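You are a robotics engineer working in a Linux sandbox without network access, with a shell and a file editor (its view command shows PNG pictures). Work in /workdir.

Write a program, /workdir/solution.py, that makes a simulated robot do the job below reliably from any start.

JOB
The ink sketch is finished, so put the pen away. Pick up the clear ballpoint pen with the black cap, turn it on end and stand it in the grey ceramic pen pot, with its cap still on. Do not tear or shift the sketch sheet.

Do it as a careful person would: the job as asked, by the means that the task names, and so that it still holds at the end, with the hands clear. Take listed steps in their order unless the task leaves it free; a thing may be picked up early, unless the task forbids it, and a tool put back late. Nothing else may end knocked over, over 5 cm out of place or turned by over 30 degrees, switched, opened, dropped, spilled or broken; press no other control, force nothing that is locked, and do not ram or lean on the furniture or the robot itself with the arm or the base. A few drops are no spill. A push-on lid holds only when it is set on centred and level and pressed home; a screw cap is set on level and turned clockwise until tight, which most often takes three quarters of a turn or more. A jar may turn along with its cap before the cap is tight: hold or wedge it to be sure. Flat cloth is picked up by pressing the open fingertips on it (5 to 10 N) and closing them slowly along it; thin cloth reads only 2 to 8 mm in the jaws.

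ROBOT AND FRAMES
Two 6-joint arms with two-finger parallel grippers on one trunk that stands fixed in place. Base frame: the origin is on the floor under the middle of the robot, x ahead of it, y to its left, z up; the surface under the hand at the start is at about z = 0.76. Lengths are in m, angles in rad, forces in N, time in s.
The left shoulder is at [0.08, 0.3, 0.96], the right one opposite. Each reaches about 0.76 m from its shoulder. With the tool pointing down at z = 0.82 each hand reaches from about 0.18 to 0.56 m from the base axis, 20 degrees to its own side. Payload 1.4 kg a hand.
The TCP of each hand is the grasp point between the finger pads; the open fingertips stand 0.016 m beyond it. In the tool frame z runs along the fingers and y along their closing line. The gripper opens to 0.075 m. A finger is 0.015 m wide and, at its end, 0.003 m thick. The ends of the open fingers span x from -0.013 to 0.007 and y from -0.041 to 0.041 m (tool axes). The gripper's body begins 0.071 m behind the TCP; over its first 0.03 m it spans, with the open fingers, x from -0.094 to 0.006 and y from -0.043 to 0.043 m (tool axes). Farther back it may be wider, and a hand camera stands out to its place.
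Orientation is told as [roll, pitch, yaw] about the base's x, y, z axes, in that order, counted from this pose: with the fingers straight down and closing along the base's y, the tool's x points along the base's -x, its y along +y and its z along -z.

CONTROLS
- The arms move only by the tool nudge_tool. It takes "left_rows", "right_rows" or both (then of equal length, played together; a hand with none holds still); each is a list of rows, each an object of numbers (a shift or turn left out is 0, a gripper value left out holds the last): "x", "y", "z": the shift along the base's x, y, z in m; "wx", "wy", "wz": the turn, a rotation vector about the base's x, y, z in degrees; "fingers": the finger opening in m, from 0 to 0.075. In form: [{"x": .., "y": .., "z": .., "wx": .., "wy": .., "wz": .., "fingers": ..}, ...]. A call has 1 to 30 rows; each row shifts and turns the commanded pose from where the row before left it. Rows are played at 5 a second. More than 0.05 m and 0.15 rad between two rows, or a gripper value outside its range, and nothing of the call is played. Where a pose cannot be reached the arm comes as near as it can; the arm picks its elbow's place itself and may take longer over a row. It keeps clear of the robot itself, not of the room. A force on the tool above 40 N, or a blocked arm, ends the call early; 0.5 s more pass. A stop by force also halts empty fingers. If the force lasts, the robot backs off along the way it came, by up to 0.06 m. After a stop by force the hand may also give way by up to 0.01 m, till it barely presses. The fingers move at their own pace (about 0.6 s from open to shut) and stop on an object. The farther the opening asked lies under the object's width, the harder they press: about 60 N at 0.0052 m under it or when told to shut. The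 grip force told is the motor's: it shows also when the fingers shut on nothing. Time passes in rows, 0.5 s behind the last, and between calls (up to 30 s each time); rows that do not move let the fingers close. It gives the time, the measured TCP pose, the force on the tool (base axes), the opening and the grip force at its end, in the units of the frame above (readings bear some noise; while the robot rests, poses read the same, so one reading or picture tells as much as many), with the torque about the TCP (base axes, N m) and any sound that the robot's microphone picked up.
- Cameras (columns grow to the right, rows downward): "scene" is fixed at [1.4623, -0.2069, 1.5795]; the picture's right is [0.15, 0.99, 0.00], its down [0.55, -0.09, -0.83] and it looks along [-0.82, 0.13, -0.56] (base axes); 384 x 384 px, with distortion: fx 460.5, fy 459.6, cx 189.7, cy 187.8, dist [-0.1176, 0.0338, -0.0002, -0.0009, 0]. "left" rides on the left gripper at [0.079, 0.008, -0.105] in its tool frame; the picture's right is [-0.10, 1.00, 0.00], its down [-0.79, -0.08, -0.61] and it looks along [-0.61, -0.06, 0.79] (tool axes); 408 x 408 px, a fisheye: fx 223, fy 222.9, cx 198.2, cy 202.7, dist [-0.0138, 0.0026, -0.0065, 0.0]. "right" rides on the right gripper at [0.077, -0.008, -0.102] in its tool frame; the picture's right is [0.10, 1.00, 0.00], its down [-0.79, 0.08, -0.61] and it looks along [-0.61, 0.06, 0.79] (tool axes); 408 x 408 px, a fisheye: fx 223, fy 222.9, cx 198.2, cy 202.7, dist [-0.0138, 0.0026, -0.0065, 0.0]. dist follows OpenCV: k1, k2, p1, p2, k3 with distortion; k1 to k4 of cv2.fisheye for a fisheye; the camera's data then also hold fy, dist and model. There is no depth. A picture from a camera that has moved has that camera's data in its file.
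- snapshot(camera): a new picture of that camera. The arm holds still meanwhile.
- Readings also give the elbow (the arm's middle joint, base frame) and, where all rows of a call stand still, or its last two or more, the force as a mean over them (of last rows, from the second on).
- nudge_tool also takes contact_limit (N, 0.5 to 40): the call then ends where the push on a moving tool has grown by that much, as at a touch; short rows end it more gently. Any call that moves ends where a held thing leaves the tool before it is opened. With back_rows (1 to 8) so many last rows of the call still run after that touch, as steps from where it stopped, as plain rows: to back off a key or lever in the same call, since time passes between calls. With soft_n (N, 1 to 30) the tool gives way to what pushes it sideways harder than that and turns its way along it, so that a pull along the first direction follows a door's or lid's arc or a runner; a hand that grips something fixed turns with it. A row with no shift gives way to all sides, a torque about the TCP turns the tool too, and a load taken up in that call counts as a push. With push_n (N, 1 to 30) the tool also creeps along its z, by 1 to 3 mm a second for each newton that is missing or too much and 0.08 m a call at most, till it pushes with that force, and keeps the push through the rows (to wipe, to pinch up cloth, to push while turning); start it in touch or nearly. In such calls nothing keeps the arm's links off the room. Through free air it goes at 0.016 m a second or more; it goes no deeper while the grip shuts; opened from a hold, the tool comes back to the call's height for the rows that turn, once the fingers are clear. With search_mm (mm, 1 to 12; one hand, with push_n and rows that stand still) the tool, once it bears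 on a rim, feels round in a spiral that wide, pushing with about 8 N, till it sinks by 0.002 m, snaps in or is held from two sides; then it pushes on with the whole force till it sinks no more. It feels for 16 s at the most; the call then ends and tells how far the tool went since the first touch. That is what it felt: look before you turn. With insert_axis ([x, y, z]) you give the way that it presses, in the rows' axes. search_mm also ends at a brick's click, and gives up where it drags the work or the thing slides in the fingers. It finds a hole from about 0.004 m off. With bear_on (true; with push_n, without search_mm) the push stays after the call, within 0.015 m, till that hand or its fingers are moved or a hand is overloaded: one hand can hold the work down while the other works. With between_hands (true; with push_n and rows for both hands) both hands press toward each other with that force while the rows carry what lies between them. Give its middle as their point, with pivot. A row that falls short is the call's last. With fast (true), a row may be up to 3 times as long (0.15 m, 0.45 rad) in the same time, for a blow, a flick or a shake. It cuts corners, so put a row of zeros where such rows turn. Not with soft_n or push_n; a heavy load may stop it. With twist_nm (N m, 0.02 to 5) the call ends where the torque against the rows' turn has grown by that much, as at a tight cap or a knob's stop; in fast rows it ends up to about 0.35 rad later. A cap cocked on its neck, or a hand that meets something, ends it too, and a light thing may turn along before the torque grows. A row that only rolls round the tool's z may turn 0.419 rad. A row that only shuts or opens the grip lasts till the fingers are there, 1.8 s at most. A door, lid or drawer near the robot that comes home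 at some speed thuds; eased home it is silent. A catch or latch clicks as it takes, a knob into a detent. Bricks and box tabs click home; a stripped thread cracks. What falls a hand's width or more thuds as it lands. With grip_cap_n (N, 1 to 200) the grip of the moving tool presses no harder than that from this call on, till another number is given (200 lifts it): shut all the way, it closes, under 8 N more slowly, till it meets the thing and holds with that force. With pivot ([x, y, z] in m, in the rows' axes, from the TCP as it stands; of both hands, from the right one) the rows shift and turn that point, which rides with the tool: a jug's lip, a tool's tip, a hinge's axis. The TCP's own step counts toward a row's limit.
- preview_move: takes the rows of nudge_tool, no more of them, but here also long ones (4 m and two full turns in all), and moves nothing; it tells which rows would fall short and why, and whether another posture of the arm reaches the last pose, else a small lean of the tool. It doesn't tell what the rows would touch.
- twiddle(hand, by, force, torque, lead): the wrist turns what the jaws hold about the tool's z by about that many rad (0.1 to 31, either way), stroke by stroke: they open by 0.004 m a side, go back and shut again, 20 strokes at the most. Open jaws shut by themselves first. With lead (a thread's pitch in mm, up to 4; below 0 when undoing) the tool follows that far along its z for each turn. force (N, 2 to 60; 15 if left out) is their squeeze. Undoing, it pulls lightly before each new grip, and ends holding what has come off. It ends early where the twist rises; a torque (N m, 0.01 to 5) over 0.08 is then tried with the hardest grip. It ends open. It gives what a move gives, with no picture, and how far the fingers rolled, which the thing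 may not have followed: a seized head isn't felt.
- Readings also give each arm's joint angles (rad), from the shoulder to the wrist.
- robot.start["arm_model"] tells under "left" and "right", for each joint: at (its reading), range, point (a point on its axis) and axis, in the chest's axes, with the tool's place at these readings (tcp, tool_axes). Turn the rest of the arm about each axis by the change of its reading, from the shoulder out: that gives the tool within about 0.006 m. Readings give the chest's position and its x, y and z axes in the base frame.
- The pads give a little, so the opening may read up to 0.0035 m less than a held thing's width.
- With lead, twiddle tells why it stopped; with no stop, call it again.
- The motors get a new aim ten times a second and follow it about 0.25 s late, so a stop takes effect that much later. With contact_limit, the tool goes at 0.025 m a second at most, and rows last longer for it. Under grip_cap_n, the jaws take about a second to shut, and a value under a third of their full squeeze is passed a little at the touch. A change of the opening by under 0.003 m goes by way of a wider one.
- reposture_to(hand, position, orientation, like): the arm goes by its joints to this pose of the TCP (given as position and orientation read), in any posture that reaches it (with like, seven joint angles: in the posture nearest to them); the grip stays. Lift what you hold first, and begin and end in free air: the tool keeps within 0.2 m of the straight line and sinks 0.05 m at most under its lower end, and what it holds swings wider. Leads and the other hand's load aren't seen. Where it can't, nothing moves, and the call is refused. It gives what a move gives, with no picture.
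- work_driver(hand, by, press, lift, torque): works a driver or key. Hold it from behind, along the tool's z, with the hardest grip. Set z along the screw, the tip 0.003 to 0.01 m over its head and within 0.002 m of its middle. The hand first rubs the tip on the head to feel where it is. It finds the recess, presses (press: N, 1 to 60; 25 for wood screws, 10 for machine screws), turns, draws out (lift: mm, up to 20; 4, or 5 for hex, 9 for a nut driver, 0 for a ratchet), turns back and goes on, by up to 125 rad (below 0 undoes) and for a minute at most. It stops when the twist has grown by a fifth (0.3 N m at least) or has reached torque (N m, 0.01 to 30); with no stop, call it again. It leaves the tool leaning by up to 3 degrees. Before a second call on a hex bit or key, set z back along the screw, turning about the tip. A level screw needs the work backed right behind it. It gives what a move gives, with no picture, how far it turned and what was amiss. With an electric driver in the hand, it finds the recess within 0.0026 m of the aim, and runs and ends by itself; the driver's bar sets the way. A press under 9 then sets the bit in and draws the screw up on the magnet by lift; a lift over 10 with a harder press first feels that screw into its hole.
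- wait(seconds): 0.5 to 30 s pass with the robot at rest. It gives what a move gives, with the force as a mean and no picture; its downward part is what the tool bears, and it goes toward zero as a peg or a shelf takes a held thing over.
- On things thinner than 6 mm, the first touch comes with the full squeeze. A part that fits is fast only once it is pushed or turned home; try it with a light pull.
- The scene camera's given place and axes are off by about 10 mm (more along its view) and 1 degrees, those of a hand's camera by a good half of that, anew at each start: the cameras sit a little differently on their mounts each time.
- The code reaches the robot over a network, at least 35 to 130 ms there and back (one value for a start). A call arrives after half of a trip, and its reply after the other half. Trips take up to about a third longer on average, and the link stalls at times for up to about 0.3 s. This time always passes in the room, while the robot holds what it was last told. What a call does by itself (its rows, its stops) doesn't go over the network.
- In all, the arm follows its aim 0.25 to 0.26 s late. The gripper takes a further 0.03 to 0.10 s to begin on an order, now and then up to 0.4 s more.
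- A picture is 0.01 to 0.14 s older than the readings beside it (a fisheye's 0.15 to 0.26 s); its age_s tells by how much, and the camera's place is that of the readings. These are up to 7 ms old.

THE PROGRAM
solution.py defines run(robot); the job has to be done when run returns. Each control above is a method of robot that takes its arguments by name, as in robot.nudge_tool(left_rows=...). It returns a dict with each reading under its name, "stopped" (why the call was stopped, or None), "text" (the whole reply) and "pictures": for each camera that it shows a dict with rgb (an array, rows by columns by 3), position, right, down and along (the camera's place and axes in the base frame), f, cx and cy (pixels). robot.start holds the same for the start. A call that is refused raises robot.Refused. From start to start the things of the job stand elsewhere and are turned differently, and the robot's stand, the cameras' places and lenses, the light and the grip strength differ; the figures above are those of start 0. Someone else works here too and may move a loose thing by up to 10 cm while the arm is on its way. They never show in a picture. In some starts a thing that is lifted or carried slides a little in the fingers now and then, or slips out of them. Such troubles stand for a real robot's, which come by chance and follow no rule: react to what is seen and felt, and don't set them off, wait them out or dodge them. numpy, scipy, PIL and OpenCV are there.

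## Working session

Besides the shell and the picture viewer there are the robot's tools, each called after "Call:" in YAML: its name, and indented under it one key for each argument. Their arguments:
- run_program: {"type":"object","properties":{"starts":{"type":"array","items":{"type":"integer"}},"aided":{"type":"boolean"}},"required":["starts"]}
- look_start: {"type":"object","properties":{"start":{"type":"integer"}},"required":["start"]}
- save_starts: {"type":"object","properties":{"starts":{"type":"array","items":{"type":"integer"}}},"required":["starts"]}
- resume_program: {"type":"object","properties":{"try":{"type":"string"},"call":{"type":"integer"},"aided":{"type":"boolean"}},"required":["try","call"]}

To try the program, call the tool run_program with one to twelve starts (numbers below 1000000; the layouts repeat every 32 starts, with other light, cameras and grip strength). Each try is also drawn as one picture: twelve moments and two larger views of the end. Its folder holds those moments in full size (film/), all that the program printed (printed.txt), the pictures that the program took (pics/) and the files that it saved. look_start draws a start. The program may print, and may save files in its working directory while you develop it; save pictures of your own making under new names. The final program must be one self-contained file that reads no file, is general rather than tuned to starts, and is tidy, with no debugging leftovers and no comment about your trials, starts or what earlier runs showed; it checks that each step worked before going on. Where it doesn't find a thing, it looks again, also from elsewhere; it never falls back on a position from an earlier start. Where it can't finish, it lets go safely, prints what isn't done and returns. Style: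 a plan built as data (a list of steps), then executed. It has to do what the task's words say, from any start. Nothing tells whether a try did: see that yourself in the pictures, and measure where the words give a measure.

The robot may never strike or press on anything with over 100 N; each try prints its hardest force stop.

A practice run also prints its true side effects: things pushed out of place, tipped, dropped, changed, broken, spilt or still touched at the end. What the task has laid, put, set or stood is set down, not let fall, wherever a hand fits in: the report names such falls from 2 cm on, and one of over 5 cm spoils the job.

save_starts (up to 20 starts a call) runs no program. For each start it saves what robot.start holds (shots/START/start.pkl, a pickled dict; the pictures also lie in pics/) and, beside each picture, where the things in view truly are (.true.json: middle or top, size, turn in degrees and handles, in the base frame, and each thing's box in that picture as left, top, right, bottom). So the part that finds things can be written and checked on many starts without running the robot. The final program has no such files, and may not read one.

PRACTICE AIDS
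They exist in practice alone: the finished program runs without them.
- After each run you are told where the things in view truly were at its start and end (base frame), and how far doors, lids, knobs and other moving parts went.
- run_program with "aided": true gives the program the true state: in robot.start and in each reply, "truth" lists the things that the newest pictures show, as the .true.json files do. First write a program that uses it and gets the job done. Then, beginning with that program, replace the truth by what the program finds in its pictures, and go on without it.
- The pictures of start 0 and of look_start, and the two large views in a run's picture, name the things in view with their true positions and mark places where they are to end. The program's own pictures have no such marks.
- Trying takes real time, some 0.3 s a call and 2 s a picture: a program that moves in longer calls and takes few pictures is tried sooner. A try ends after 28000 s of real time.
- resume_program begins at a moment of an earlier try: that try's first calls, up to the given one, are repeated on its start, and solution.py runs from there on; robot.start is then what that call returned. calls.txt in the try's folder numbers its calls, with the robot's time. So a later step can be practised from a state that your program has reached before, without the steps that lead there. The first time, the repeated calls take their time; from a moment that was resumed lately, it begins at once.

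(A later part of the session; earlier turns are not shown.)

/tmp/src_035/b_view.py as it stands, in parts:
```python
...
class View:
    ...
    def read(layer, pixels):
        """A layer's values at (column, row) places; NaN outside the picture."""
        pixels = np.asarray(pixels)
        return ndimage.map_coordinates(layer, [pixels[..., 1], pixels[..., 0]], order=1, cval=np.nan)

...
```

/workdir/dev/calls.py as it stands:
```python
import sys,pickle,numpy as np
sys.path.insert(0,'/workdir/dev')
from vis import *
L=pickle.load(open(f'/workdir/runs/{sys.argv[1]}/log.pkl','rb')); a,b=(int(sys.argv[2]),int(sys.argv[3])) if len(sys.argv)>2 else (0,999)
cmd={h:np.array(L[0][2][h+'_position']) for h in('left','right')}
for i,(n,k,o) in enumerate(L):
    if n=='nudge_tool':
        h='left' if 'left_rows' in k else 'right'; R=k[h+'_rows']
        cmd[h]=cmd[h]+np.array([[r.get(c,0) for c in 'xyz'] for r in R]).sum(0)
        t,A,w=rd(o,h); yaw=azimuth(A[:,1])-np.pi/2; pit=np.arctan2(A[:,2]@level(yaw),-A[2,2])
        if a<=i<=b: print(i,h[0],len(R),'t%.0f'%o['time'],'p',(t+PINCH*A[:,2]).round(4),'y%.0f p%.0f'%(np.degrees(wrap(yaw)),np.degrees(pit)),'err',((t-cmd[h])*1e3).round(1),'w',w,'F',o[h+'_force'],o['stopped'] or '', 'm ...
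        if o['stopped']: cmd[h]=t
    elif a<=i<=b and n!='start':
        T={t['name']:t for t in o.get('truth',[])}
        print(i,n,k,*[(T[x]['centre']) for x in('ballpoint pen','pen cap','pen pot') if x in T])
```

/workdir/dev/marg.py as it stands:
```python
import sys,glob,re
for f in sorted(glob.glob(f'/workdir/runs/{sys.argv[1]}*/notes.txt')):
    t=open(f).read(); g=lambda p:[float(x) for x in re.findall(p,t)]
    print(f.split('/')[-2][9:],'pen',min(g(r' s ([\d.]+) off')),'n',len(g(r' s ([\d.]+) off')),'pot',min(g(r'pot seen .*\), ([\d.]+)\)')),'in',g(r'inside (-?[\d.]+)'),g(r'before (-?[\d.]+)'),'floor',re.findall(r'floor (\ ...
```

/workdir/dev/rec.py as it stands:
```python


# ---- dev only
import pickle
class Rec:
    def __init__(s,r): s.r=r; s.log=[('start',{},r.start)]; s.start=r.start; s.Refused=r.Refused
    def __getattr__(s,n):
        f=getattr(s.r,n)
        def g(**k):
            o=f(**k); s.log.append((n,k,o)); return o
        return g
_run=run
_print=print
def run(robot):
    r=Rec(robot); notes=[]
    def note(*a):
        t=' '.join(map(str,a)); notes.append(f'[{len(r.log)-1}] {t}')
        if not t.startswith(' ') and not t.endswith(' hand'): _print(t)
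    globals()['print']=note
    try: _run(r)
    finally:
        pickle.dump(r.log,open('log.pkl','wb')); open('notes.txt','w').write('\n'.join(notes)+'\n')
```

Call:
run_program:
  starts: [32212,3,14,7]
  aided: true

```text
start 32212: the program ran to its end; ended at 224 s after 168 calls; force stops 0; side effects: none; picture: runs/038_start32212/film.png
truly, at the start (base frame, m): ballpoint pen middle [0.263, 0.391, 0.765], turned -6.0 degrees; pen pot middle [0.544, 0.025, 0.805], turned -20.0 degrees; model stand middle [-0.085, 0.748, 0.43], turned 45.0 degrees; sketch sheet middle [0.389, 0.354, 0.76], its own corners [[0.432, 0.149, 0.76], [0.601, 0.318, 0.76], [0.354, 0.566, 0.76], [0.177, 0.389, 0.76]], 100% lying open; block magnet middle [0.301, 0.275, 0.763], turned 121.0 degrees; block magnet middle [0.425, 0.16, 0.763], turned 69.0 degrees; push pin middle [0.595, 0.319, 0.773], turned 45.0 degrees; wing nut middle [0.32, 0.08, 0.816], turned 45.0 degrees; washer middle [0.32, 0.08, 0.804], turned 45.0 degrees; washer middle [0.32, 0.08, 0.802], turned 45.0 degrees; hex lock nut middle [0.32, 0.08, 0.797], turned 45.0 degrees; pen cap middle [0.196, 0.418, 0.766], turned -5.0 degrees; push pin middle [0.352, 0.56, 0.773], turned 45.0 degrees; push pin middle [0.574, 0.547, 0.769], turned -65.0 degrees; pin dish middle [0.573, 0.559, 0.767], turned 45.0 degrees; eraser middle [0.675, 0.463, 0.766], turned 115.0 degrees
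truly, at the end (base frame, m): ballpoint pen middle [0.537, 0.033, 0.826], turned -82.0 degrees; pen pot middle [0.544, 0.025, 0.805], turned -20.0 degrees; model stand middle [-0.085, 0.748, 0.43], turned 45.0 degrees; block magnet middle [0.302, 0.275, 0.763], turned 121.0 degrees; sketch sheet middle [0.389, 0.354, 0.76], its own corners [[0.432, 0.149, 0.76], [0.601, 0.318, 0.76], [0.354, 0.566, 0.76], [0.177, 0.389, 0.76]], 100% lying open; wing nut middle [0.32, 0.08, 0.816], turned 45.0 degrees; push pin middle [0.352, 0.56, 0.773], turned 45.0 degrees; hex lock nut middle [0.32, 0.08, 0.797], turned 45.0 degrees; pen cap middle [0.503, 0.051, 0.887], turned -82.0 degrees; push pin middle [0.574, 0.547, 0.769], turned -65.0 degrees; pin dish middle [0.573, 0.559, 0.767], turned 45.0 degrees; curtain ring middle [-0.021, 0.523, 0.839], slid to 0.0 (shut 0.0, open -0.15); curtain ring middle [-0.064, 0.481, 0.839], slid to -0.0 (shut 0.0, open -0.094)
truly, parts that move: desk lamp switch turns from -22 (shut) to 22 (open) degrees: -22 at the start, -22 to -22 on the way, -22 at the end; curtain ring slides from 0 (shut) to -150 (open) mm: 0 at the start, 0 to 0 on the way, 0 at the end; curtain ring slides from 0 (shut) to -226 (open) mm: 0 at the start, 0 to 0 on the way, -0 at the end; curtain ring slides from 0 (shut) to -94 (open) mm: -0 at the start, -0 to -0 on the way, -0 at the end; desk lamp arm turns from 0 (shut) to 120 (open) degrees: 0 at the start, 0 to 0 on the way, 0 at the end; curtain ring slides from 0 (shut) to -56 (open) mm: -0 at the start, -0 to -0 on the way, -0 at the end; curtain ring slides from 0 (shut) to -17 (open) mm: -0 at the start, -0 to -0 on the way, -0 at the end
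FAULT paper
the pen stands in the pot

start 3: the program ran to its end; ended at 118 s after 92 calls; force stops 0; side effects: none; picture: runs/038_start3/film.png
truly, at the start (base frame, m): ballpoint pen middle [0.562, 0.091, 0.765], turned -51.0 degrees; pen pot middle [0.526, -0.393, 0.805], turned 177.0 degrees; model stand middle [0.569, 0.589, 0.43], turned 0.0 degrees; curtain ring middle [0.395, 0.385, 0.839], slid to -0.0 (shut 0.0, open -0.094); curtain ring middle [0.353, 0.385, 0.839], slid to -0.0 (shut 0.0, open -0.056); curtain ring middle [0.31, 0.385, 0.839], slid to -0.0 (shut 0.0, open -0.017); wing nut middle [0.383, -0.17, 0.816], turned 0.0 degrees; washer middle [0.383, -0.17, 0.804], turned 0.0 degrees; washer middle [0.383, -0.17, 0.802], turned 0.0 degrees; hex lock nut middle [0.383, -0.17, 0.797], turned 0.0 degrees; block magnet middle [0.514, -0.187, 0.763], turned 24.0 degrees; pen cap middle [0.534, 0.157, 0.766], turned -50.0 degrees; block magnet middle [0.51, 0.14, 0.763], turned 3.0 degrees; curtain ring middle [0.618, 0.385, 0.839], slid to 0.0 (shut 0.0, open -0.305); curtain ring middle [0.696, 0.385, 0.839], slid to 0.0 (shut 0.0, open -0.379); block magnet middle [0.507, -0.019, 0.763], turned 76.0 degrees
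truly, at the end (base frame, m): ballpoint pen middle [0.56, 0.092, 0.765], turned -72.0 degrees; pen pot middle [0.526, -0.393, 0.805], turned 177.0 degrees; model stand middle [0.569, 0.589, 0.43], turned 0.0 degrees; curtain ring middle [0.353, 0.385, 0.839], slid to -0.0 (shut 0.0, open -0.056); curtain ring middle [0.395, 0.385, 0.839], slid to -0.0 (shut 0.0, open -0.094); curtain ring middle [0.455, 0.385, 0.839], slid to 0.0 (shut 0.0, open -0.15); wing nut middle [0.383, -0.17, 0.816], turned 0.0 degrees; hex lock nut middle [0.383, -0.17, 0.797], turned 0.0 degrees; curtain ring middle [0.535, 0.385, 0.839], slid to 0.0 (shut 0.0, open -0.226); pen cap middle [0.532, 0.158, 0.766], turned -73.0 degrees; block magnet middle [0.51, 0.139, 0.763], turned 3.0 degrees; pebble middle [0.545, 0.615, 0.917], turned 40.0 degrees; model turntable middle [0.5, 0.649, 0.901], turned to 0.0 degrees (shut 0.0, open 90.0); block magnet middle [0.508, -0.019, 0.763], turned 76.0 degrees
truly, parts that move: curtain ring slides from 0 (shut) to -94 (open) mm: -0 at the start, -0 to -0 on the way, -0 at the end; curtain ring slides from 0 (shut) to -56 (open) mm: -0 at the start, -0 to -0 on the way, -0 at the end; curtain ring slides from 0 (shut) to -17 (open) mm: -0 at the start, -0 to -0 on the way, -0 at the end; curtain ring slides from 0 (shut) to -305 (open) mm: 0 at the start, 0 to 0 on the way, 0 at the end; curtain ring slides from 0 (shut) to -379 (open) mm: 0 at the start, 0 to 0 on the way, 0 at the end; model turntable turns from 0 (shut) to 90 (open) degrees: 0 at the start, 0 to 0 on the way, 0 at the end; curtain ring slides from 0 (shut) to -150 (open) mm: 0 at the start, 0 to 0 on the way, 0 at the end; curtain ring slides from 0 (shut) to -226 (open) mm: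 0 at the start, 0 to 0 on the way, 0 at the end
FAULT last
setback: injected
setback: injected
setback: injected
not done: the pen was not seen to stand in the pot

start 14: the program ran to its end; ended at 203 s after 155 calls; force stops 0; side effects: none; picture: runs/038_start14/film.png
truly, at the start (base frame, m): ballpoint pen middle [0.562, 0.091, 0.765], turned -51.0 degrees; pen pot middle [0.492, -0.267, 0.805], turned 98.0 degrees; model stand middle [0.569, 0.589, 0.43], turned 0.0 degrees; curtain ring middle [0.395, 0.385, 0.839], slid to -0.0 (shut 0.0, open -0.094); curtain ring middle [0.353, 0.385, 0.839], slid to -0.0 (shut 0.0, open -0.056); curtain ring middle [0.455, 0.385, 0.839], slid to 0.0 (shut 0.0, open -0.15); curtain ring middle [0.31, 0.385, 0.839], slid to -0.0 (shut 0.0, open -0.017); wing nut middle [0.383, -0.17, 0.816], turned 0.0 degrees; washer middle [0.383, -0.17, 0.804], turned 0.0 degrees; washer middle [0.383, -0.17, 0.802], turned 0.0 degrees; hex lock nut middle [0.383, -0.17, 0.797], turned 0.0 degrees; curtain ring middle [0.535, 0.385, 0.839], slid to 0.0 (shut 0.0, open -0.226); block magnet middle [0.514, -0.187, 0.763], turned 24.0 degrees; pen cap middle [0.534, 0.157, 0.766], turned -50.0 degrees; block magnet middle [0.51, 0.14, 0.763], turned 3.0 degrees; curtain ring middle [0.618, 0.385, 0.839], slid to 0.0 (shut 0.0, open -0.305)
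truly, at the end (base frame, m): ballpoint pen middle [0.502, -0.271, 0.826], turned 92.0 degrees; pen pot middle [0.492, -0.267, 0.805], turned 98.0 degrees; model stand middle [0.569, 0.589, 0.43], turned 0.0 degrees; curtain ring middle [0.31, 0.385, 0.839], slid to -0.0 (shut 0.0, open -0.017); curtain ring middle [0.353, 0.385, 0.839], slid to -0.0 (shut 0.0, open -0.056); curtain ring middle [0.395, 0.385, 0.839], slid to -0.0 (shut 0.0, open -0.094); curtain ring middle [0.455, 0.385, 0.839], slid to 0.0 (shut 0.0, open -0.15); pen cap middle [0.536, -0.286, 0.887], turned 92.0 degrees; wing nut middle [0.383, -0.17, 0.816], turned 0.0 degrees; hex lock nut middle [0.383, -0.17, 0.797], turned 0.0 degrees; curtain ring middle [0.535, 0.385, 0.839], slid to 0.0 (shut 0.0, open -0.226); block magnet middle [0.51, 0.139, 0.763], turned 3.0 degrees; pebble middle [0.545, 0.615, 0.917], turned 40.0 degrees; model turntable middle [0.5, 0.649, 0.901], turned to 0.0 degrees (shut 0.0, open 90.0); plaster cube middle [0.47, 0.685, 0.937], turned 25.0 degrees; block magnet middle [0.508, -0.019, 0.763], turned 76.0 degrees
truly, parts that move: curtain ring slides from 0 (shut) to -94 (open) mm: -0 at the start, -0 to -0 on the way, -0 at the end; curtain ring slides from 0 (shut) to -56 (open) mm: -0 at the start, -0 to -0 on the way, -0 at the end; curtain ring slides from 0 (shut) to -150 (open) mm: 0 at the start, 0 to 0 on the way, 0 at the end; curtain ring slides from 0 (shut) to -17 (open) mm: -0 at the start, -0 to -0 on the way, -0 at the end; curtain ring slides from 0 (shut) to -226 (open) mm: 0 at the start, 0 to 0 on the way, 0 at the end; curtain ring slides from 0 (shut) to -305 (open) mm: 0 at the start, 0 to 0 on the way, 0 at the end; model turntable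 turns from 0 (shut) to 90 (open) degrees: 0 at the start, 0 to 0 on the way, 0 at the end; curtain ring slides from 0 (shut) to -379 (open) mm: 0 at the start, 0 to 0 on the way, 0 at the end
FAULT paper
the pen stands in the pot

start 7: the program ran to its end; ended at 229 s after 178 calls; force stops 0; side effects: none; picture: runs/038_start7/film.png
truly, at the start (base frame, m): ballpoint pen middle [0.512, 0.141, 0.765], turned -51.0 degrees; pen pot middle [0.475, -0.31, 0.805], turned 47.0 degrees; model stand middle [0.519, 0.639, 0.43], turned 0.0 degrees; curtain ring middle [0.405, 0.435, 0.839], slid to 0.0 (shut 0.0, open -0.15); curtain ring middle [0.345, 0.435, 0.839], slid to -0.0 (shut 0.0, open -0.094); curtain ring middle [0.485, 0.435, 0.839], slid to 0.0 (shut 0.0, open -0.226); curtain ring middle [0.303, 0.435, 0.839], slid to -0.0 (shut 0.0, open -0.056); pen cap middle [0.484, 0.207, 0.766], turned -50.0 degrees; block magnet middle [0.46, 0.19, 0.763], turned 3.0 degrees; curtain ring middle [0.26, 0.435, 0.839], slid to -0.0 (shut 0.0, open -0.017); wing nut middle [0.333, -0.12, 0.816], turned 0.0 degrees; washer middle [0.333, -0.12, 0.804], turned 0.0 degrees; washer middle [0.333, -0.12, 0.802], turned 0.0 degrees; hex lock nut middle [0.333, -0.12, 0.797], turned 0.0 degrees; block magnet middle [0.464, -0.137, 0.763], turned 24.0 degrees; curtain ring middle [0.568, 0.435, 0.839], slid to 0.0 (shut 0.0, open -0.305)
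truly, at the end (base frame, m): ballpoint pen middle [0.47, -0.3, 0.826], turned -8.0 degrees; pen pot middle [0.475, -0.31, 0.805], turned 47.0 degrees; model stand middle [0.519, 0.639, 0.43], turned 0.0 degrees; pen cap middle [0.447, -0.269, 0.886], turned -8.0 degrees; curtain ring middle [0.345, 0.435, 0.839], slid to -0.0 (shut 0.0, open -0.094); curtain ring middle [0.405, 0.435, 0.839], slid to 0.0 (shut 0.0, open -0.15); curtain ring middle [0.485, 0.435, 0.839], slid to 0.0 (shut 0.0, open -0.226); wing nut middle [0.333, -0.12, 0.816], turned 0.0 degrees; block magnet middle [0.46, 0.189, 0.763], turned 3.0 degrees; curtain ring middle [0.568, 0.435, 0.839], slid to 0.0 (shut 0.0, open -0.305); block magnet middle [0.464, -0.137, 0.763], turned 24.0 degrees; model turntable middle [0.45, 0.699, 0.901], turned to 0.0 degrees (shut 0.0, open 90.0); block magnet middle [0.458, 0.031, 0.763], turned 76.0 degrees
truly, parts that move: curtain ring slides from 0 (shut) to -150 (open) mm: 0 at the start, 0 to 0 on the way, 0 at the end; curtain ring slides from 0 (shut) to -94 (open) mm: -0 at the start, -0 to -0 on the way, -0 at the end; curtain ring slides from 0 (shut) to -226 (open) mm: 0 at the start, 0 to 0 on the way, 0 at the end; curtain ring slides from 0 (shut) to -56 (open) mm: -0 at the start, -0 to -0 on the way, -0 at the end; curtain ring slides from 0 (shut) to -17 (open) mm: -0 at the start, -0 to -0 on the way, -0 at the end; curtain ring slides from 0 (shut) to -305 (open) mm: 0 at the start, 0 to 0 on the way, 0 at the end; curtain ring slides from 0 (shut) to -379 (open) mm: 0 at the start, 0 to 0 on the way, 0 at the end; curtain ring slides from 0 (shut) to -439 (open) mm: 0 at the start, 0 to 0 on the way, 0 at the end
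FAULT paper
the pen stands in the pot
```

```bash
cd /workdir/dev; python - <<'E'
import pickle,numpy as np,re
for run in('038_start32212','038_start3','038_start14','038_start7'):
    L=pickle.load(open(f'/workdir/runs/{run}/log.pkl','rb')); S=[(i,t) for i,(n,k,o) in enumerate(L) for t in o.get('truth',[]) if t['name']=='sketch sheet']
    key=[k for k in S[0][1] if 'corner' in k][0]; c0=np.array(S[0][1][key]); D=[(i,round(1e3*np.abs(np.array(t[key])-c0).max()),round(1e3*(t['centre'][2]-.76))) for i,t in S]
    print(run,[b for a,b in zip(D,D[1:]) if a[1:]!=b[1:]],'last',D[-1],[(i,list(k.values())[0][0]['fingers']) for i,(n,k,o) in enumerate(L) if n=='nudge_tool' and 'fingers' in list(k.values())[0][0]])
    print(re.findall(r"'place': (.*)",open(f'/workdir/runs/{run}/notes.txt').read())[:1])
E
python calls.py 038_start32212 58 72 | cut -c1-130; python calls.py 038_start14 138 153 | cut -c1-130; python marg.py 038_start1; python marg.py 038_start7; python marg.py 038_start32
```

```text
038_start32212 [(59, 0, 1), (60, 1, 1), (64, 0, 1), (65, 0, 0)] last (168, 0, 0) [(12, 0.034), (42, 0.0), (68, 0.034), (73, 0.034), (105, 0.0), (162, 0.02), (164, 0.034)]
['Pen(mouth=array([0.368, 0.28 , 0.765]), heading=np.float64(2.2689280275926285), score=1.0)}']
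038_start3 [(90, 1, 1), (91, 0, 0)] last (91, 0, 0) [(12, 0.034), (42, 0.0), (45, 0.0), (47, 0.0), (48, 0.0), (90, 0.034)]
['Pen(mouth=array([ 0.384, -0.008,  0.765]), heading=np.float64(-1.0471975511965976), score=1.0)}']
038_start14 [] last (151, 0, 0) [(12, 0.034), (40, 0.0), (62, 0.034), (67, 0.034), (96, 0.0), (149, 0.02), (151, 0.034)]
['Pen(mouth=array([0.4  , 0.008, 0.765]), heading=np.float64(-1.0471975511965976), score=1.0)}']
038_start7 [] last (177, 0, 0) [(12, 0.034), (42, 0.0), (66, 0.034), (71, 0.034), (102, 0.0), (172, 0.02), (174, 0.034)]
['Pen(mouth=array([0.528, 0.056, 0.765]), heading=np.float64(-1.5707963267948966), score=1.0)}']
58 l 2 t89 p [0.3322 0.3275 0.7681] y130 p-21 err [3.2 0.8 4. ] w 0.0067 F [-1.0, 0.2, 3.4]  m0.031
59 l 2 t90 p [0.3326 0.3275 0.766 ] y130 p-21 err [3.6 0.8 3.9] w 0.0067 F [-1.5, 1.6, 3.6]  m0.031
60 l 2 t91 p [0.3327 0.3276 0.7659] y130 p-21 err [3.7 0.9 5.8] w 0.0067 F [-2.1, 0.2, 6.9]  m0.031
61 l 2 t92 p [0.3328 0.3276 0.7657] y130 p-21 err [3.8 0.9 7.6] w 0.0067 F [-3.2, 0.9, 9.4]  m0.031
62 l 2 t93 p [0.333  0.3277 0.7657] y130 p-21 err [3.9 1.  9.6] w 0.0067 F [-5.0, 0.6, 12.9]  m0.031
63 l 2 t94 p [0.3332 0.3276 0.7657] y130 p-21 err [ 4.1  1.  11.6] w 0.0067 F [-4.9, 2.1, 14.5]  m0.031
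64 l 2 t95 p [0.3332 0.3276 0.7658] y130 p-21 err [4.1 1.  7.7] w 0.0067 F [-2.4, 0.8, 9.5]  m0.031
65 l 2 t96 p [0.3323 0.3277 0.7661] y130 p-21 err [3.3 1.  0.3] w 0.0067 F [0.6, 0.6, -1.3]  m0.031
66 l 2 t97 p [0.3294 0.3269 0.7665] y130 p-21 err [ 0.5  0.3 -1.3] w 0.0067 F [0.2, 0.5, -2.6]  m0.031
67 l 2 t98 p [0.3289 0.3273 0.7681] y130 p-21 err [ 0.   0.6 -1.7] w 0.0067 F [1.0, 0.3, -2.2]  m0.031
68 l 3 t99 p [0.329  0.3269 0.7681] y130 p-21 err [ 0.1  0.2 -1.7] w 0.0338 F [0.2, 2.5, -2.6]  m0.030
69 l 9 t102 p [0.3276 0.3254 0.838 ] y130 p-20 err [-1.2 -1.2 -1.8] w 0.0338 F [-0.8, 0.6, -2.6]  m0.030
70 snapshot {'camera': 'left'} [0.329, 0.321, 0.765] [0.371, 0.263, 0.766] [0.544, 0.025, 0.805]
71 l 30 t109 p [0.3404 0.3105 0.8814] y-22 p-12 err [-0.   0.  -3.8] w 0.0338 F [2.2, 0.0, 0.6]  m0.039
72 l 8 t111 p [0.338  0.3054 0.8349] y-50 p-20 err [-1.4 -0.1 -0.1] w 0.0338 F [-2.9, 1.6, 0.9]  m0.056
138 r 2 t180 p [ 0.4951 -0.2616  0.8621] y14 p71 err [ 2.2 -0.5  4.9] w 0.0065 F [0.0, -0.4, 3.6]  m0.065
139 r 2 t181 p [ 0.496  -0.2613  0.862 ] y13 p71 err [ 3.  -0.2  6.8] w 0.0065 F [0.0, -0.7, 4.1]  m0.063
140 r 2 t182 p [ 0.497  -0.2611  0.862 ] y13 p72 err [ 4.  -0.   8.7] w 0.0065 F [0.7, 0.0, 3.6]  m0.061
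141 r 2 t183 p [ 0.4973 -0.2608  0.8619] y14 p72 err [ 4.3  0.3 10.5] w 0.0065 F [-0.7, -0.7, 4.1]  m0.059
142 r 2 t184 p [ 0.4974 -0.2606  0.8623] y14 p72 err [4.4 0.5 6.9] w 0.0065 F [1.0, -1.0, -2.5]  m0.060
143 snapshot {'camera': 'right'} [0.504, -0.263, 0.837] [0.499, -0.259, 0.908] [0.492, -0.267, 0.805]
144 r 2 t185 p [ 0.4946 -0.2606  0.8624] y14 p71 err [1.7 0.4 0.3] w 0.0065 F [1.1, 0.0, -3.0]  m0.064
145 r 2 t186 p [ 0.4937 -0.2606  0.8628] y14 p71 err [ 0.8  0.4 -1.2] w 0.0065 F [0.1, -0.4, -2.1]  m0.066
146 r 2 t187 p [ 0.4927 -0.2612  0.8629] y13 p70 err [-0.2 -0.1 -3.1] w 0.0065 F [1.2, 0.6, -2.6]  m0.068
147 r 2 t188 p [ 0.4916 -0.2606  0.8628] y13 p70 err [-1.3  0.5 -5.1] w 0.0065 F [1.2, 0.1, -2.3]  m0.069
148 r 2 t189 p [ 0.4906 -0.261   0.8643] y14 p70 err [-2.2  0.1 -5.5] w 0.0065 F [0.5, -0.3, -7.0]  m0.072
149 r 3 t191 p [ 0.4907 -0.2612  0.8643] y13 p70 err [-2.1 -0.1 -5.5] w 0.0205 F [0.8, -0.8, -2.9]  m0.072
150 r 6 t192 p [ 0.4896 -0.261   0.8828] y13 p69 err [-3.2  0.1 -7. ] w 0.0205 F [-1.0, 0.1, -4.6]  m0.080
151 r 3 t194 p [ 0.4897 -0.2611  0.8828] y13 p69 err [-3.1 -0.  -7. ] w 0.0335 F [0.4, -1.0, -3.3]  m0.081
152 r 10 t196 p [ 0.428  -0.2765  0.9416] y13 p71 err [3.7 0.7 0.9] w 0.0335 F [3.5, 1.2, 0.0]  m0.048
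153 r 9 t199 p [ 0.3837 -0.2692  0.938 ] y6 p70 err [ 0.1 -0.4 -1.9] w 0.0335 F [2.3, 0.3, 1.1]  m0.016
14 pen 0.94 n 10 pot 0.81 in [0.48, 0.42] [0.0, -0.02] floor ['[ 9. -1.  6.]'] stand [('0.93', '1.0')] setbacks 0
7 pen 0.9 n 10 pot 0.69 in [0.01, 0.19, 0.25] [0.0, 0.0, -0.05] floor ['[ 2. -5. -2.]'] stand [('0.84', '1.0')] setbacks 0
32212 pen 0.76 n 10 pot 0.67 in [0.64, 0.5] [-0.03, -0.03] floor ['[ 2. -3. -1.]'] stand [('0.8', '1.0')] setbacks 0
```

```bash
cd /workdir; ls; cat dev/build.sh; wc -l src/*.py; cat src/h_job.py
```

```text
dev
pics
runs
shots
solution.py
src
start0
#!/bin/bash
# build.sh dev|final
cd /workdir
if [ "$1" = final ]; then cat src/*.py | grep -v '# DEBUG$' > solution.py; else cat src/*.py dev/rec.py > solution.py; fi
python -c "import ast;ast.parse(open('/workdir/solution.py').read())" && wc -l solution.py
   65 src/a_head.py
  120 src/b_view.py
  136 src/c_pen.py
  110 src/d_pot.py
   43 src/d_qcheck.py
   59 src/e_table.py
  256 src/f_arm.py
  161 src/g_plan.py
  307 src/h_job.py
 1257 total
# ---------------------------------------------------------------- the job

VIEWPOINTS = [(side, Pose(np.array(point), *np.radians(turn))) for side, point, turn in [
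    ("right", (0.38, -0.25, 1.05), (0, 32)),
    ("right", (0.34, -0.12, 1.03), (35, 12)),
    ("left", (0.38, 0.22, 1.03), (-20, 22)),
    ("left", (0.30, 0.32, 1.01), (0, 6)),
    ("left", (0.52, 0.14, 1.00), (-20, 30)),
    ("left", (0.36, 0.08, 0.99), (-50, 10)),
    ("left", (0.42, 0.36, 1.02), (30, 30)),
    ("left", (0.32, 0.33, 1.00), (70, 18)),
    ("right", (0.52, -0.14, 1.00), (20, 30)),
    ("right", (0.30, -0.32, 1.01), (0, 6)),
    ("right", (0.52, -0.32, 1.03), (-10, 35)),
]]
USUAL_VIEWPOINTS = 4
PICK_OPENING = 0.034
EASED_OPENING = 0.02                # frees the pen while the fingertips are still within the rim
NUDGED = 0.12                       # how far someone may have moved a thing since it was seen
ROUNDS = 10


class Job:
    """What the robot knows of the scene, and the steps that a plan is made of."""

    def __init__(self, robot):
        self.robot = robot
        self.hands = {side: Hand(robot, side) for side in SHOULDER_Y}
        self.pen = self.pot = self.table = None
        self.doubted = []               # where a close look did not bear a sighting out
        self.regrasp = False            # the pen does not sit in the fingers as it should
        self.at_pot = False             # the pen was last held at the pot, so it may stand in it
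        self.done = False

    @property
    def held(self):
        """The side and the grip that hold the pen, or None."""
        return next(((side, hand.grip) for side, hand in self.hands.items() if hand.grip), None)

    def park(self, hand):
        rest = Pose(np.array([0.32, 1.1 * SHOULDER_Y[hand.side], 1.0]), 0.0, 0.2)
        if np.linalg.norm(hand.aim.point - rest.point) > 0.06:
            hand.travel(rest)

    def take_turn(self, side):
        """The hand of that side, with the other one out of its way."""
        for other in self.hands.values():
            if other.side != side:
                self.park(other)
        return self.hands[side]

    def survey(self):
        """Look the table over for the pen, the pot and free room; from more places while one is missing."""
        views, pens, pots = {side: [] for side in self.hands}, [], []

        def study(view):
            for found, sightings in ((None if self.held else find_pen(view), pens), (find_pot(view), pots)):
                if found:
                    doubts = sum(np.linalg.norm(found[0] - place) < 0.06 for place in self.doubted)
                    trust = 2 * found.score - 1 - np.linalg.norm(found[0] - view.place) - 0.3 * doubts
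                    sightings.append((trust, found))

        for count, (side, pose) in enumerate(VIEWPOINTS):
            sure = [any(trust > 0.3 for trust, _ in sightings) for sightings in (pens, pots)]
            if count >= USUAL_VIEWPOINTS and (sure[0] or self.held) and sure[1]:
                break
            if any(apart(pose, snag) < 0.1 for snag in self.hands[side].snags):
                continue
            hand = self.take_turn(side)
            hand.travel(pose)
            views[side].append(hand.look())
            study(views[side][-1])
        else:
            for hand in self.hands.values():
                self.park(hand)
            picture = self.robot.snapshot(camera="scene")["pictures"]["scene"]
            study(View(picture, colour_gains(picture)))
        pen, self.pot = (max(s, key=lambda sighting: sighting[0])[1] if s else None for s in (pens, pots))
        snags = {side: hand.snags for side, hand in self.hands.items()}
        self.table = TableMap(views.values(), pen, snags, earlier=self.table)
        self.pen = self.pen if self.held else pen

    def room_at_pot(self, view, pose):
        """How far a pose keeps the hand from the pot, which is looked for again if it may have come close."""
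        if not self.pot:
            return np.inf
        if hand_room(pose, beside_pot(self.pot)) < NUDGED:
            pot = find_pot(view, near=self.pot.rim) or find_pot(view)
            if pot and np.linalg.norm(pot.rim - self.pot.rim) < NUDGED:
                self.pot = pot
        return hand_room(pose, beside_pot(self.pot))

    def doubt_pen(self):
        self.doubted.append(self.pen.mouth)
        self.pen = None

    def see_pen(self, hand, grip, table_error=0.0):
        """Look at the pen from close by. Tells how far the pinch is off, along the pen and across it."""
        view = hand.look()
        view.place -= table_error * UP
        pen = find_pen(view, near=self.pen)
        if pen is None:
            self.doubt_pen()
            raise Setback("the pen is not where it was seen")
        self.pen = pen
        goal = grip_pose(grip, pen)
        margins = [reach_margin(hand.side, pose) for pose in (goal, shifted(goal, HOVER * UP))]
        if min(*margins, self.room_at_pot(view, goal)) < 0 or abs(wrap(goal.yaw - hand.pose.yaw)) > 0.6:
            raise Setback("the pen does not lie as planned")
        offset = hand.pose.point - goal.point
        print(f"  pen seen {pen.mouth.round(3)} {np.degrees(pen.heading):.0f} s {pen.score:.2f} off {(1000 * offset).round()}")  # DEBUG
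        return abs(offset @ level(pen.heading)), abs(offset @ level(pen.heading + np.pi / 2))

    def line_up(self, hand, grip, approach, most_along, table_error=0.0):
        """Repeat an approach until a look shows the pen between the open fingers."""
        for slack in (0, 0, 0.002, 0.004):
            approach()
            along, across = self.see_pen(hand, grip, table_error)
            if along < most_along + slack and across < 0.005 + slack:
                return
        hand.snags.append(hand.pose)
        raise Setback("the fingers do not line up with the pen")

    def pick(self, hand, grip):
        """Take the lying pen by its barrel."""
        hand.travel(grip_pose(grip, self.pen, HOVER))
        hand.fingers(PICK_OPENING)
        self.see_pen(hand, grip)
        hand.move(grip_pose(grip, self.pen, HOVER))
        hand.come_down(grip_pose(grip, self.pen, 0.035))
        self.see_pen(hand, grip)
        self.line_up(hand, grip, lambda: hand.come_down(grip_pose(grip, self.pen, 0.02)), 0.012)

        if not hand.sink(PEN_AXIS_Z - 0.02):
            raise Setback("the fingers did not meet the table")
        table_error = hand.pose.point[2] - PEN_AXIS_Z
        print(f"  table error {table_error * 1000:.1f}")  # DEBUG
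        self.see_pen(hand, grip, table_error)

        def straddle():
            hand.come_down(grip_pose(grip, self.pen, table_error + 0.007))
            hand.sink(PEN_AXIS_Z + table_error + 0.0012)

        self.line_up(hand, grip, straddle, 0.006, table_error)
        hand.fingers(0.0)
        if not hand.holds_pen:
            self.doubt_pen()
            raise Setback("the fingers did not close on the pen")
        hand.grip, self.at_pot = grip, False
        hand.lift(0.05, pace=0.01)
        hand.look()  # DEBUG

    def set_down(self, hand):
        """Lower the held pen until it rests on something, and let go."""
        if not hand.sink(PEN_AXIS_Z - 0.02):
            raise Setback("the pen did not meet the table")
        print(f"  lay error {(hand.pose.point[2] - PEN_AXIS_Z) * 1000:.1f}")  # DEBUG
        hand.ease_off()
        hand.fingers(PICK_OPENING)
        hand.grip, self.pen, self.regrasp = None, None, False
        hand.lift(HOVER, pace=0.01)

    def lay(self, hand, place):
        """Lay the held pen on a free spot of the table."""
        grip = hand.grip
        hand.travel(grip_pose(grip, place, HOVER))
        if self.room_at_pot(hand.look(), grip_pose(grip, place)) < 0:
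            raise Setback("the pot stands in the way")
        hand.come_down(grip_pose(grip, place, 0.022))
        self.set_down(hand)
        self.pen = find_pen(hand.look(), near=place)
        if self.pen is None:
            raise Setback("the pen does not lie where it was laid")

    def see_pot(self, hand, anywhere=False):
        view = hand.look()
        pot = find_pot(view, near=self.pot.rim) or (anywhere and find_pot(view))
        print(f"  pot seen {pot and (pot.rim.round(3), round(pot.score, 2))}")  # DEBUG
        if not pot:
            if anywhere:
                self.doubted.append(self.pot.rim)
                self.pot = None
            raise Setback("the pot is not where it was seen")
        self.pot = pot
        return view

    def face_pot(self, hand):
        """Bring the held pen, on end, before the pot. Gives the yaw and the tilt for going in."""
        for _ in range(4):
            score, yaw, tilt = best_entry(hand.side, hand.grip, self.pot, self.table)
            if score == -np.inf:
                raise Setback("the pot is out of this hand's reach")
            rim = np.append(self.pot.rim[:2], TABLE_Z + POT_HEIGHT)
            before = entry_pose(hand.grip, rim, yaw, tilt, RIM_GAP + 0.015, STAND_OFF)
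            hand.travel(before._replace(pitch=np.radians(55)))
            self.see_pot(hand, anywhere=True)
            if np.linalg.norm((self.pot.rim - rim)[:2]) < 0.02:
                return yaw, tilt
        raise Setback("the pot does not stay in one place")

    def dip(self, hand, entry):
        """Lower the pen's tip past the rim. Tells whether it goes in, and not behind the pot or before it."""
        hand.come_down(entry(RIM_GAP))
        blocked = hand.sink(entry(-0.012).point[2], pace=0.003)
        view = self.see_pot(hand)
        inside, _ = pen_shows(view, self.pot, *hand.pen_line)
        centred = np.linalg.norm((hand.pose.point - entry(0).point)[:2]) < 0.012
        print(f"  entry blocked {blocked} off {((hand.pose.point - entry(0).point) * 1000).round()}")  # DEBUG
        if blocked or not centred or inside < 0.12 or hand.sink(entry(-0.027).point[2], pace=0.003):
            return False
        _, before = pen_shows(hand.look(), self.pot, *hand.pen_line)
        return before < 0.4 * inside

    def stand(self, hand):
        """Turn the held pen on end, lower it into the pot until it stands, and let go."""
        yaw, tilt = self.face_pot(hand)
        self.at_pot = True

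        def entry(height, short=0.005):
            return entry_pose(hand.grip, self.pot.rim, yaw, tilt, height, short)

        hand.come_down(entry(0, STAND_OFF))
        self.see_pot(hand)
        if not any(self.dip(hand, entry) for _ in range(3)):
            self.regrasp = True
            raise Setback("the pen does not go into the pot")
        hand.lift(entry(0.025 - POT_DEPTH).point[2] - hand.pose.point[2], pace=0.005)
        if not hand.sink(entry(-POT_DEPTH - 0.025).point[2]):
            self.regrasp = True
            raise Setback("the pen did not meet the pot's floor")
        print(f"  floor {((hand.pose.point - entry(-POT_DEPTH).point) * 1000).round()}")  # DEBUG
        hand.look()  # DEBUG

        hand.ease_off()
        hand.fingers(EASED_OPENING)
        hand.grip = self.pen = None
        hand.lift(0.02, pace=0.005)
        hand.fingers(PICK_OPENING)
        hand.move(way_out(hand.side, hand.aim), pace=0.01)

    def confirm(self, hand):
        """See, from beside the pot, that the pen stands in it."""
        poses = sorted(lookouts(hand.side, self.pot, self.table), key=lambda pose: apart(pose, hand.aim))
        rim, self.pot = self.pot.rim, None
        for pose in poses[:5]:
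            hand.travel(pose)
            view = hand.look()
            pot = find_pot(view, near=rim) or find_pot(view)
            print(f"  standing {pot and (round(pot.score, 2), round(standing_score(view, pot), 2))}")  # DEBUG
            if pot and standing_score(view, pot) > 0.7:
                self.pot, self.done = pot, True
                return
        raise Setback("the pen is not seen in the pot")

    def recover(self):
        """After a setback: keep a pen that is still held, and bring the hands up."""
        for hand in self.hands.values():
            if hand.grip:
                hand.fingers(0.0)
                if not hand.holds_pen:
                    hand.grip, self.pen, self.regrasp = None, None, False
            if not hand.grip and hand.opening < 0.025:
                hand.fingers(PICK_OPENING)
            at_pot = hand.aim.pitch > np.radians(50)
            rise = TABLE_Z + (POT_HEIGHT + 0.03 if at_pot else 0.06) - lowest_point(hand.aim, hand.grip)
            if rise > 0.005:
                hand.lift(rise)

    def next_plan(self):
        """Look round as far as needed, and plan the rest of the job."""
        if not (self.pot and (self.pen or self.at_pot)):
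            self.survey()
        if not (self.pot and (self.pen or self.at_pot)):
            raise Setback(f"the {'pen' if self.pot else 'pot'} was not found")
        if not self.pen:
            side = max(SHOULDER_Y, key=lambda s: len(lookouts(s, self.pot, self.table)))
            return [Step("confirm", side, {}), Step("park", side, {})]
        plan = make_plan(self.pen, self.pot, self.table, self.held, self.regrasp)
        if not plan:
            self.doubted += [self.pen.mouth, self.pot.rim]
            self.pen, self.pot = (self.pen, None) if self.held else (None, self.pot)
            raise Setback("no way to take the pen to the pot was found")
        return plan

    def attempt(self, planner):
        """Run the steps of one plan, up to the first setback."""
        try:
            self.recover()
            for step in planner():
                print(f"{step.action}: {step.side} hand")
                print("  ", step.details)  # DEBUG
                getattr(self, step.action)(self.take_turn(step.side), **step.details)
        except (Setback, self.robot.Refused) as setback:
            print("setback:", setback)


def run(robot):
    job = Job(robot)
    for _ in range(ROUNDS):
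        job.attempt(job.next_plan)
        if job.done:
            loose = any(hand.popped for hand in job.hands.values())
            print("the pen stands in the pot" + ("; not done: its cap was heard to come loose" if loose else ""))
            return
    for anywhere in (False, False, True):
        job.attempt(lambda: make_retreat(job.pen, job.pot, job.table, job.held, anywhere))
    print("not done: the pen was not seen to stand in the pot")
```

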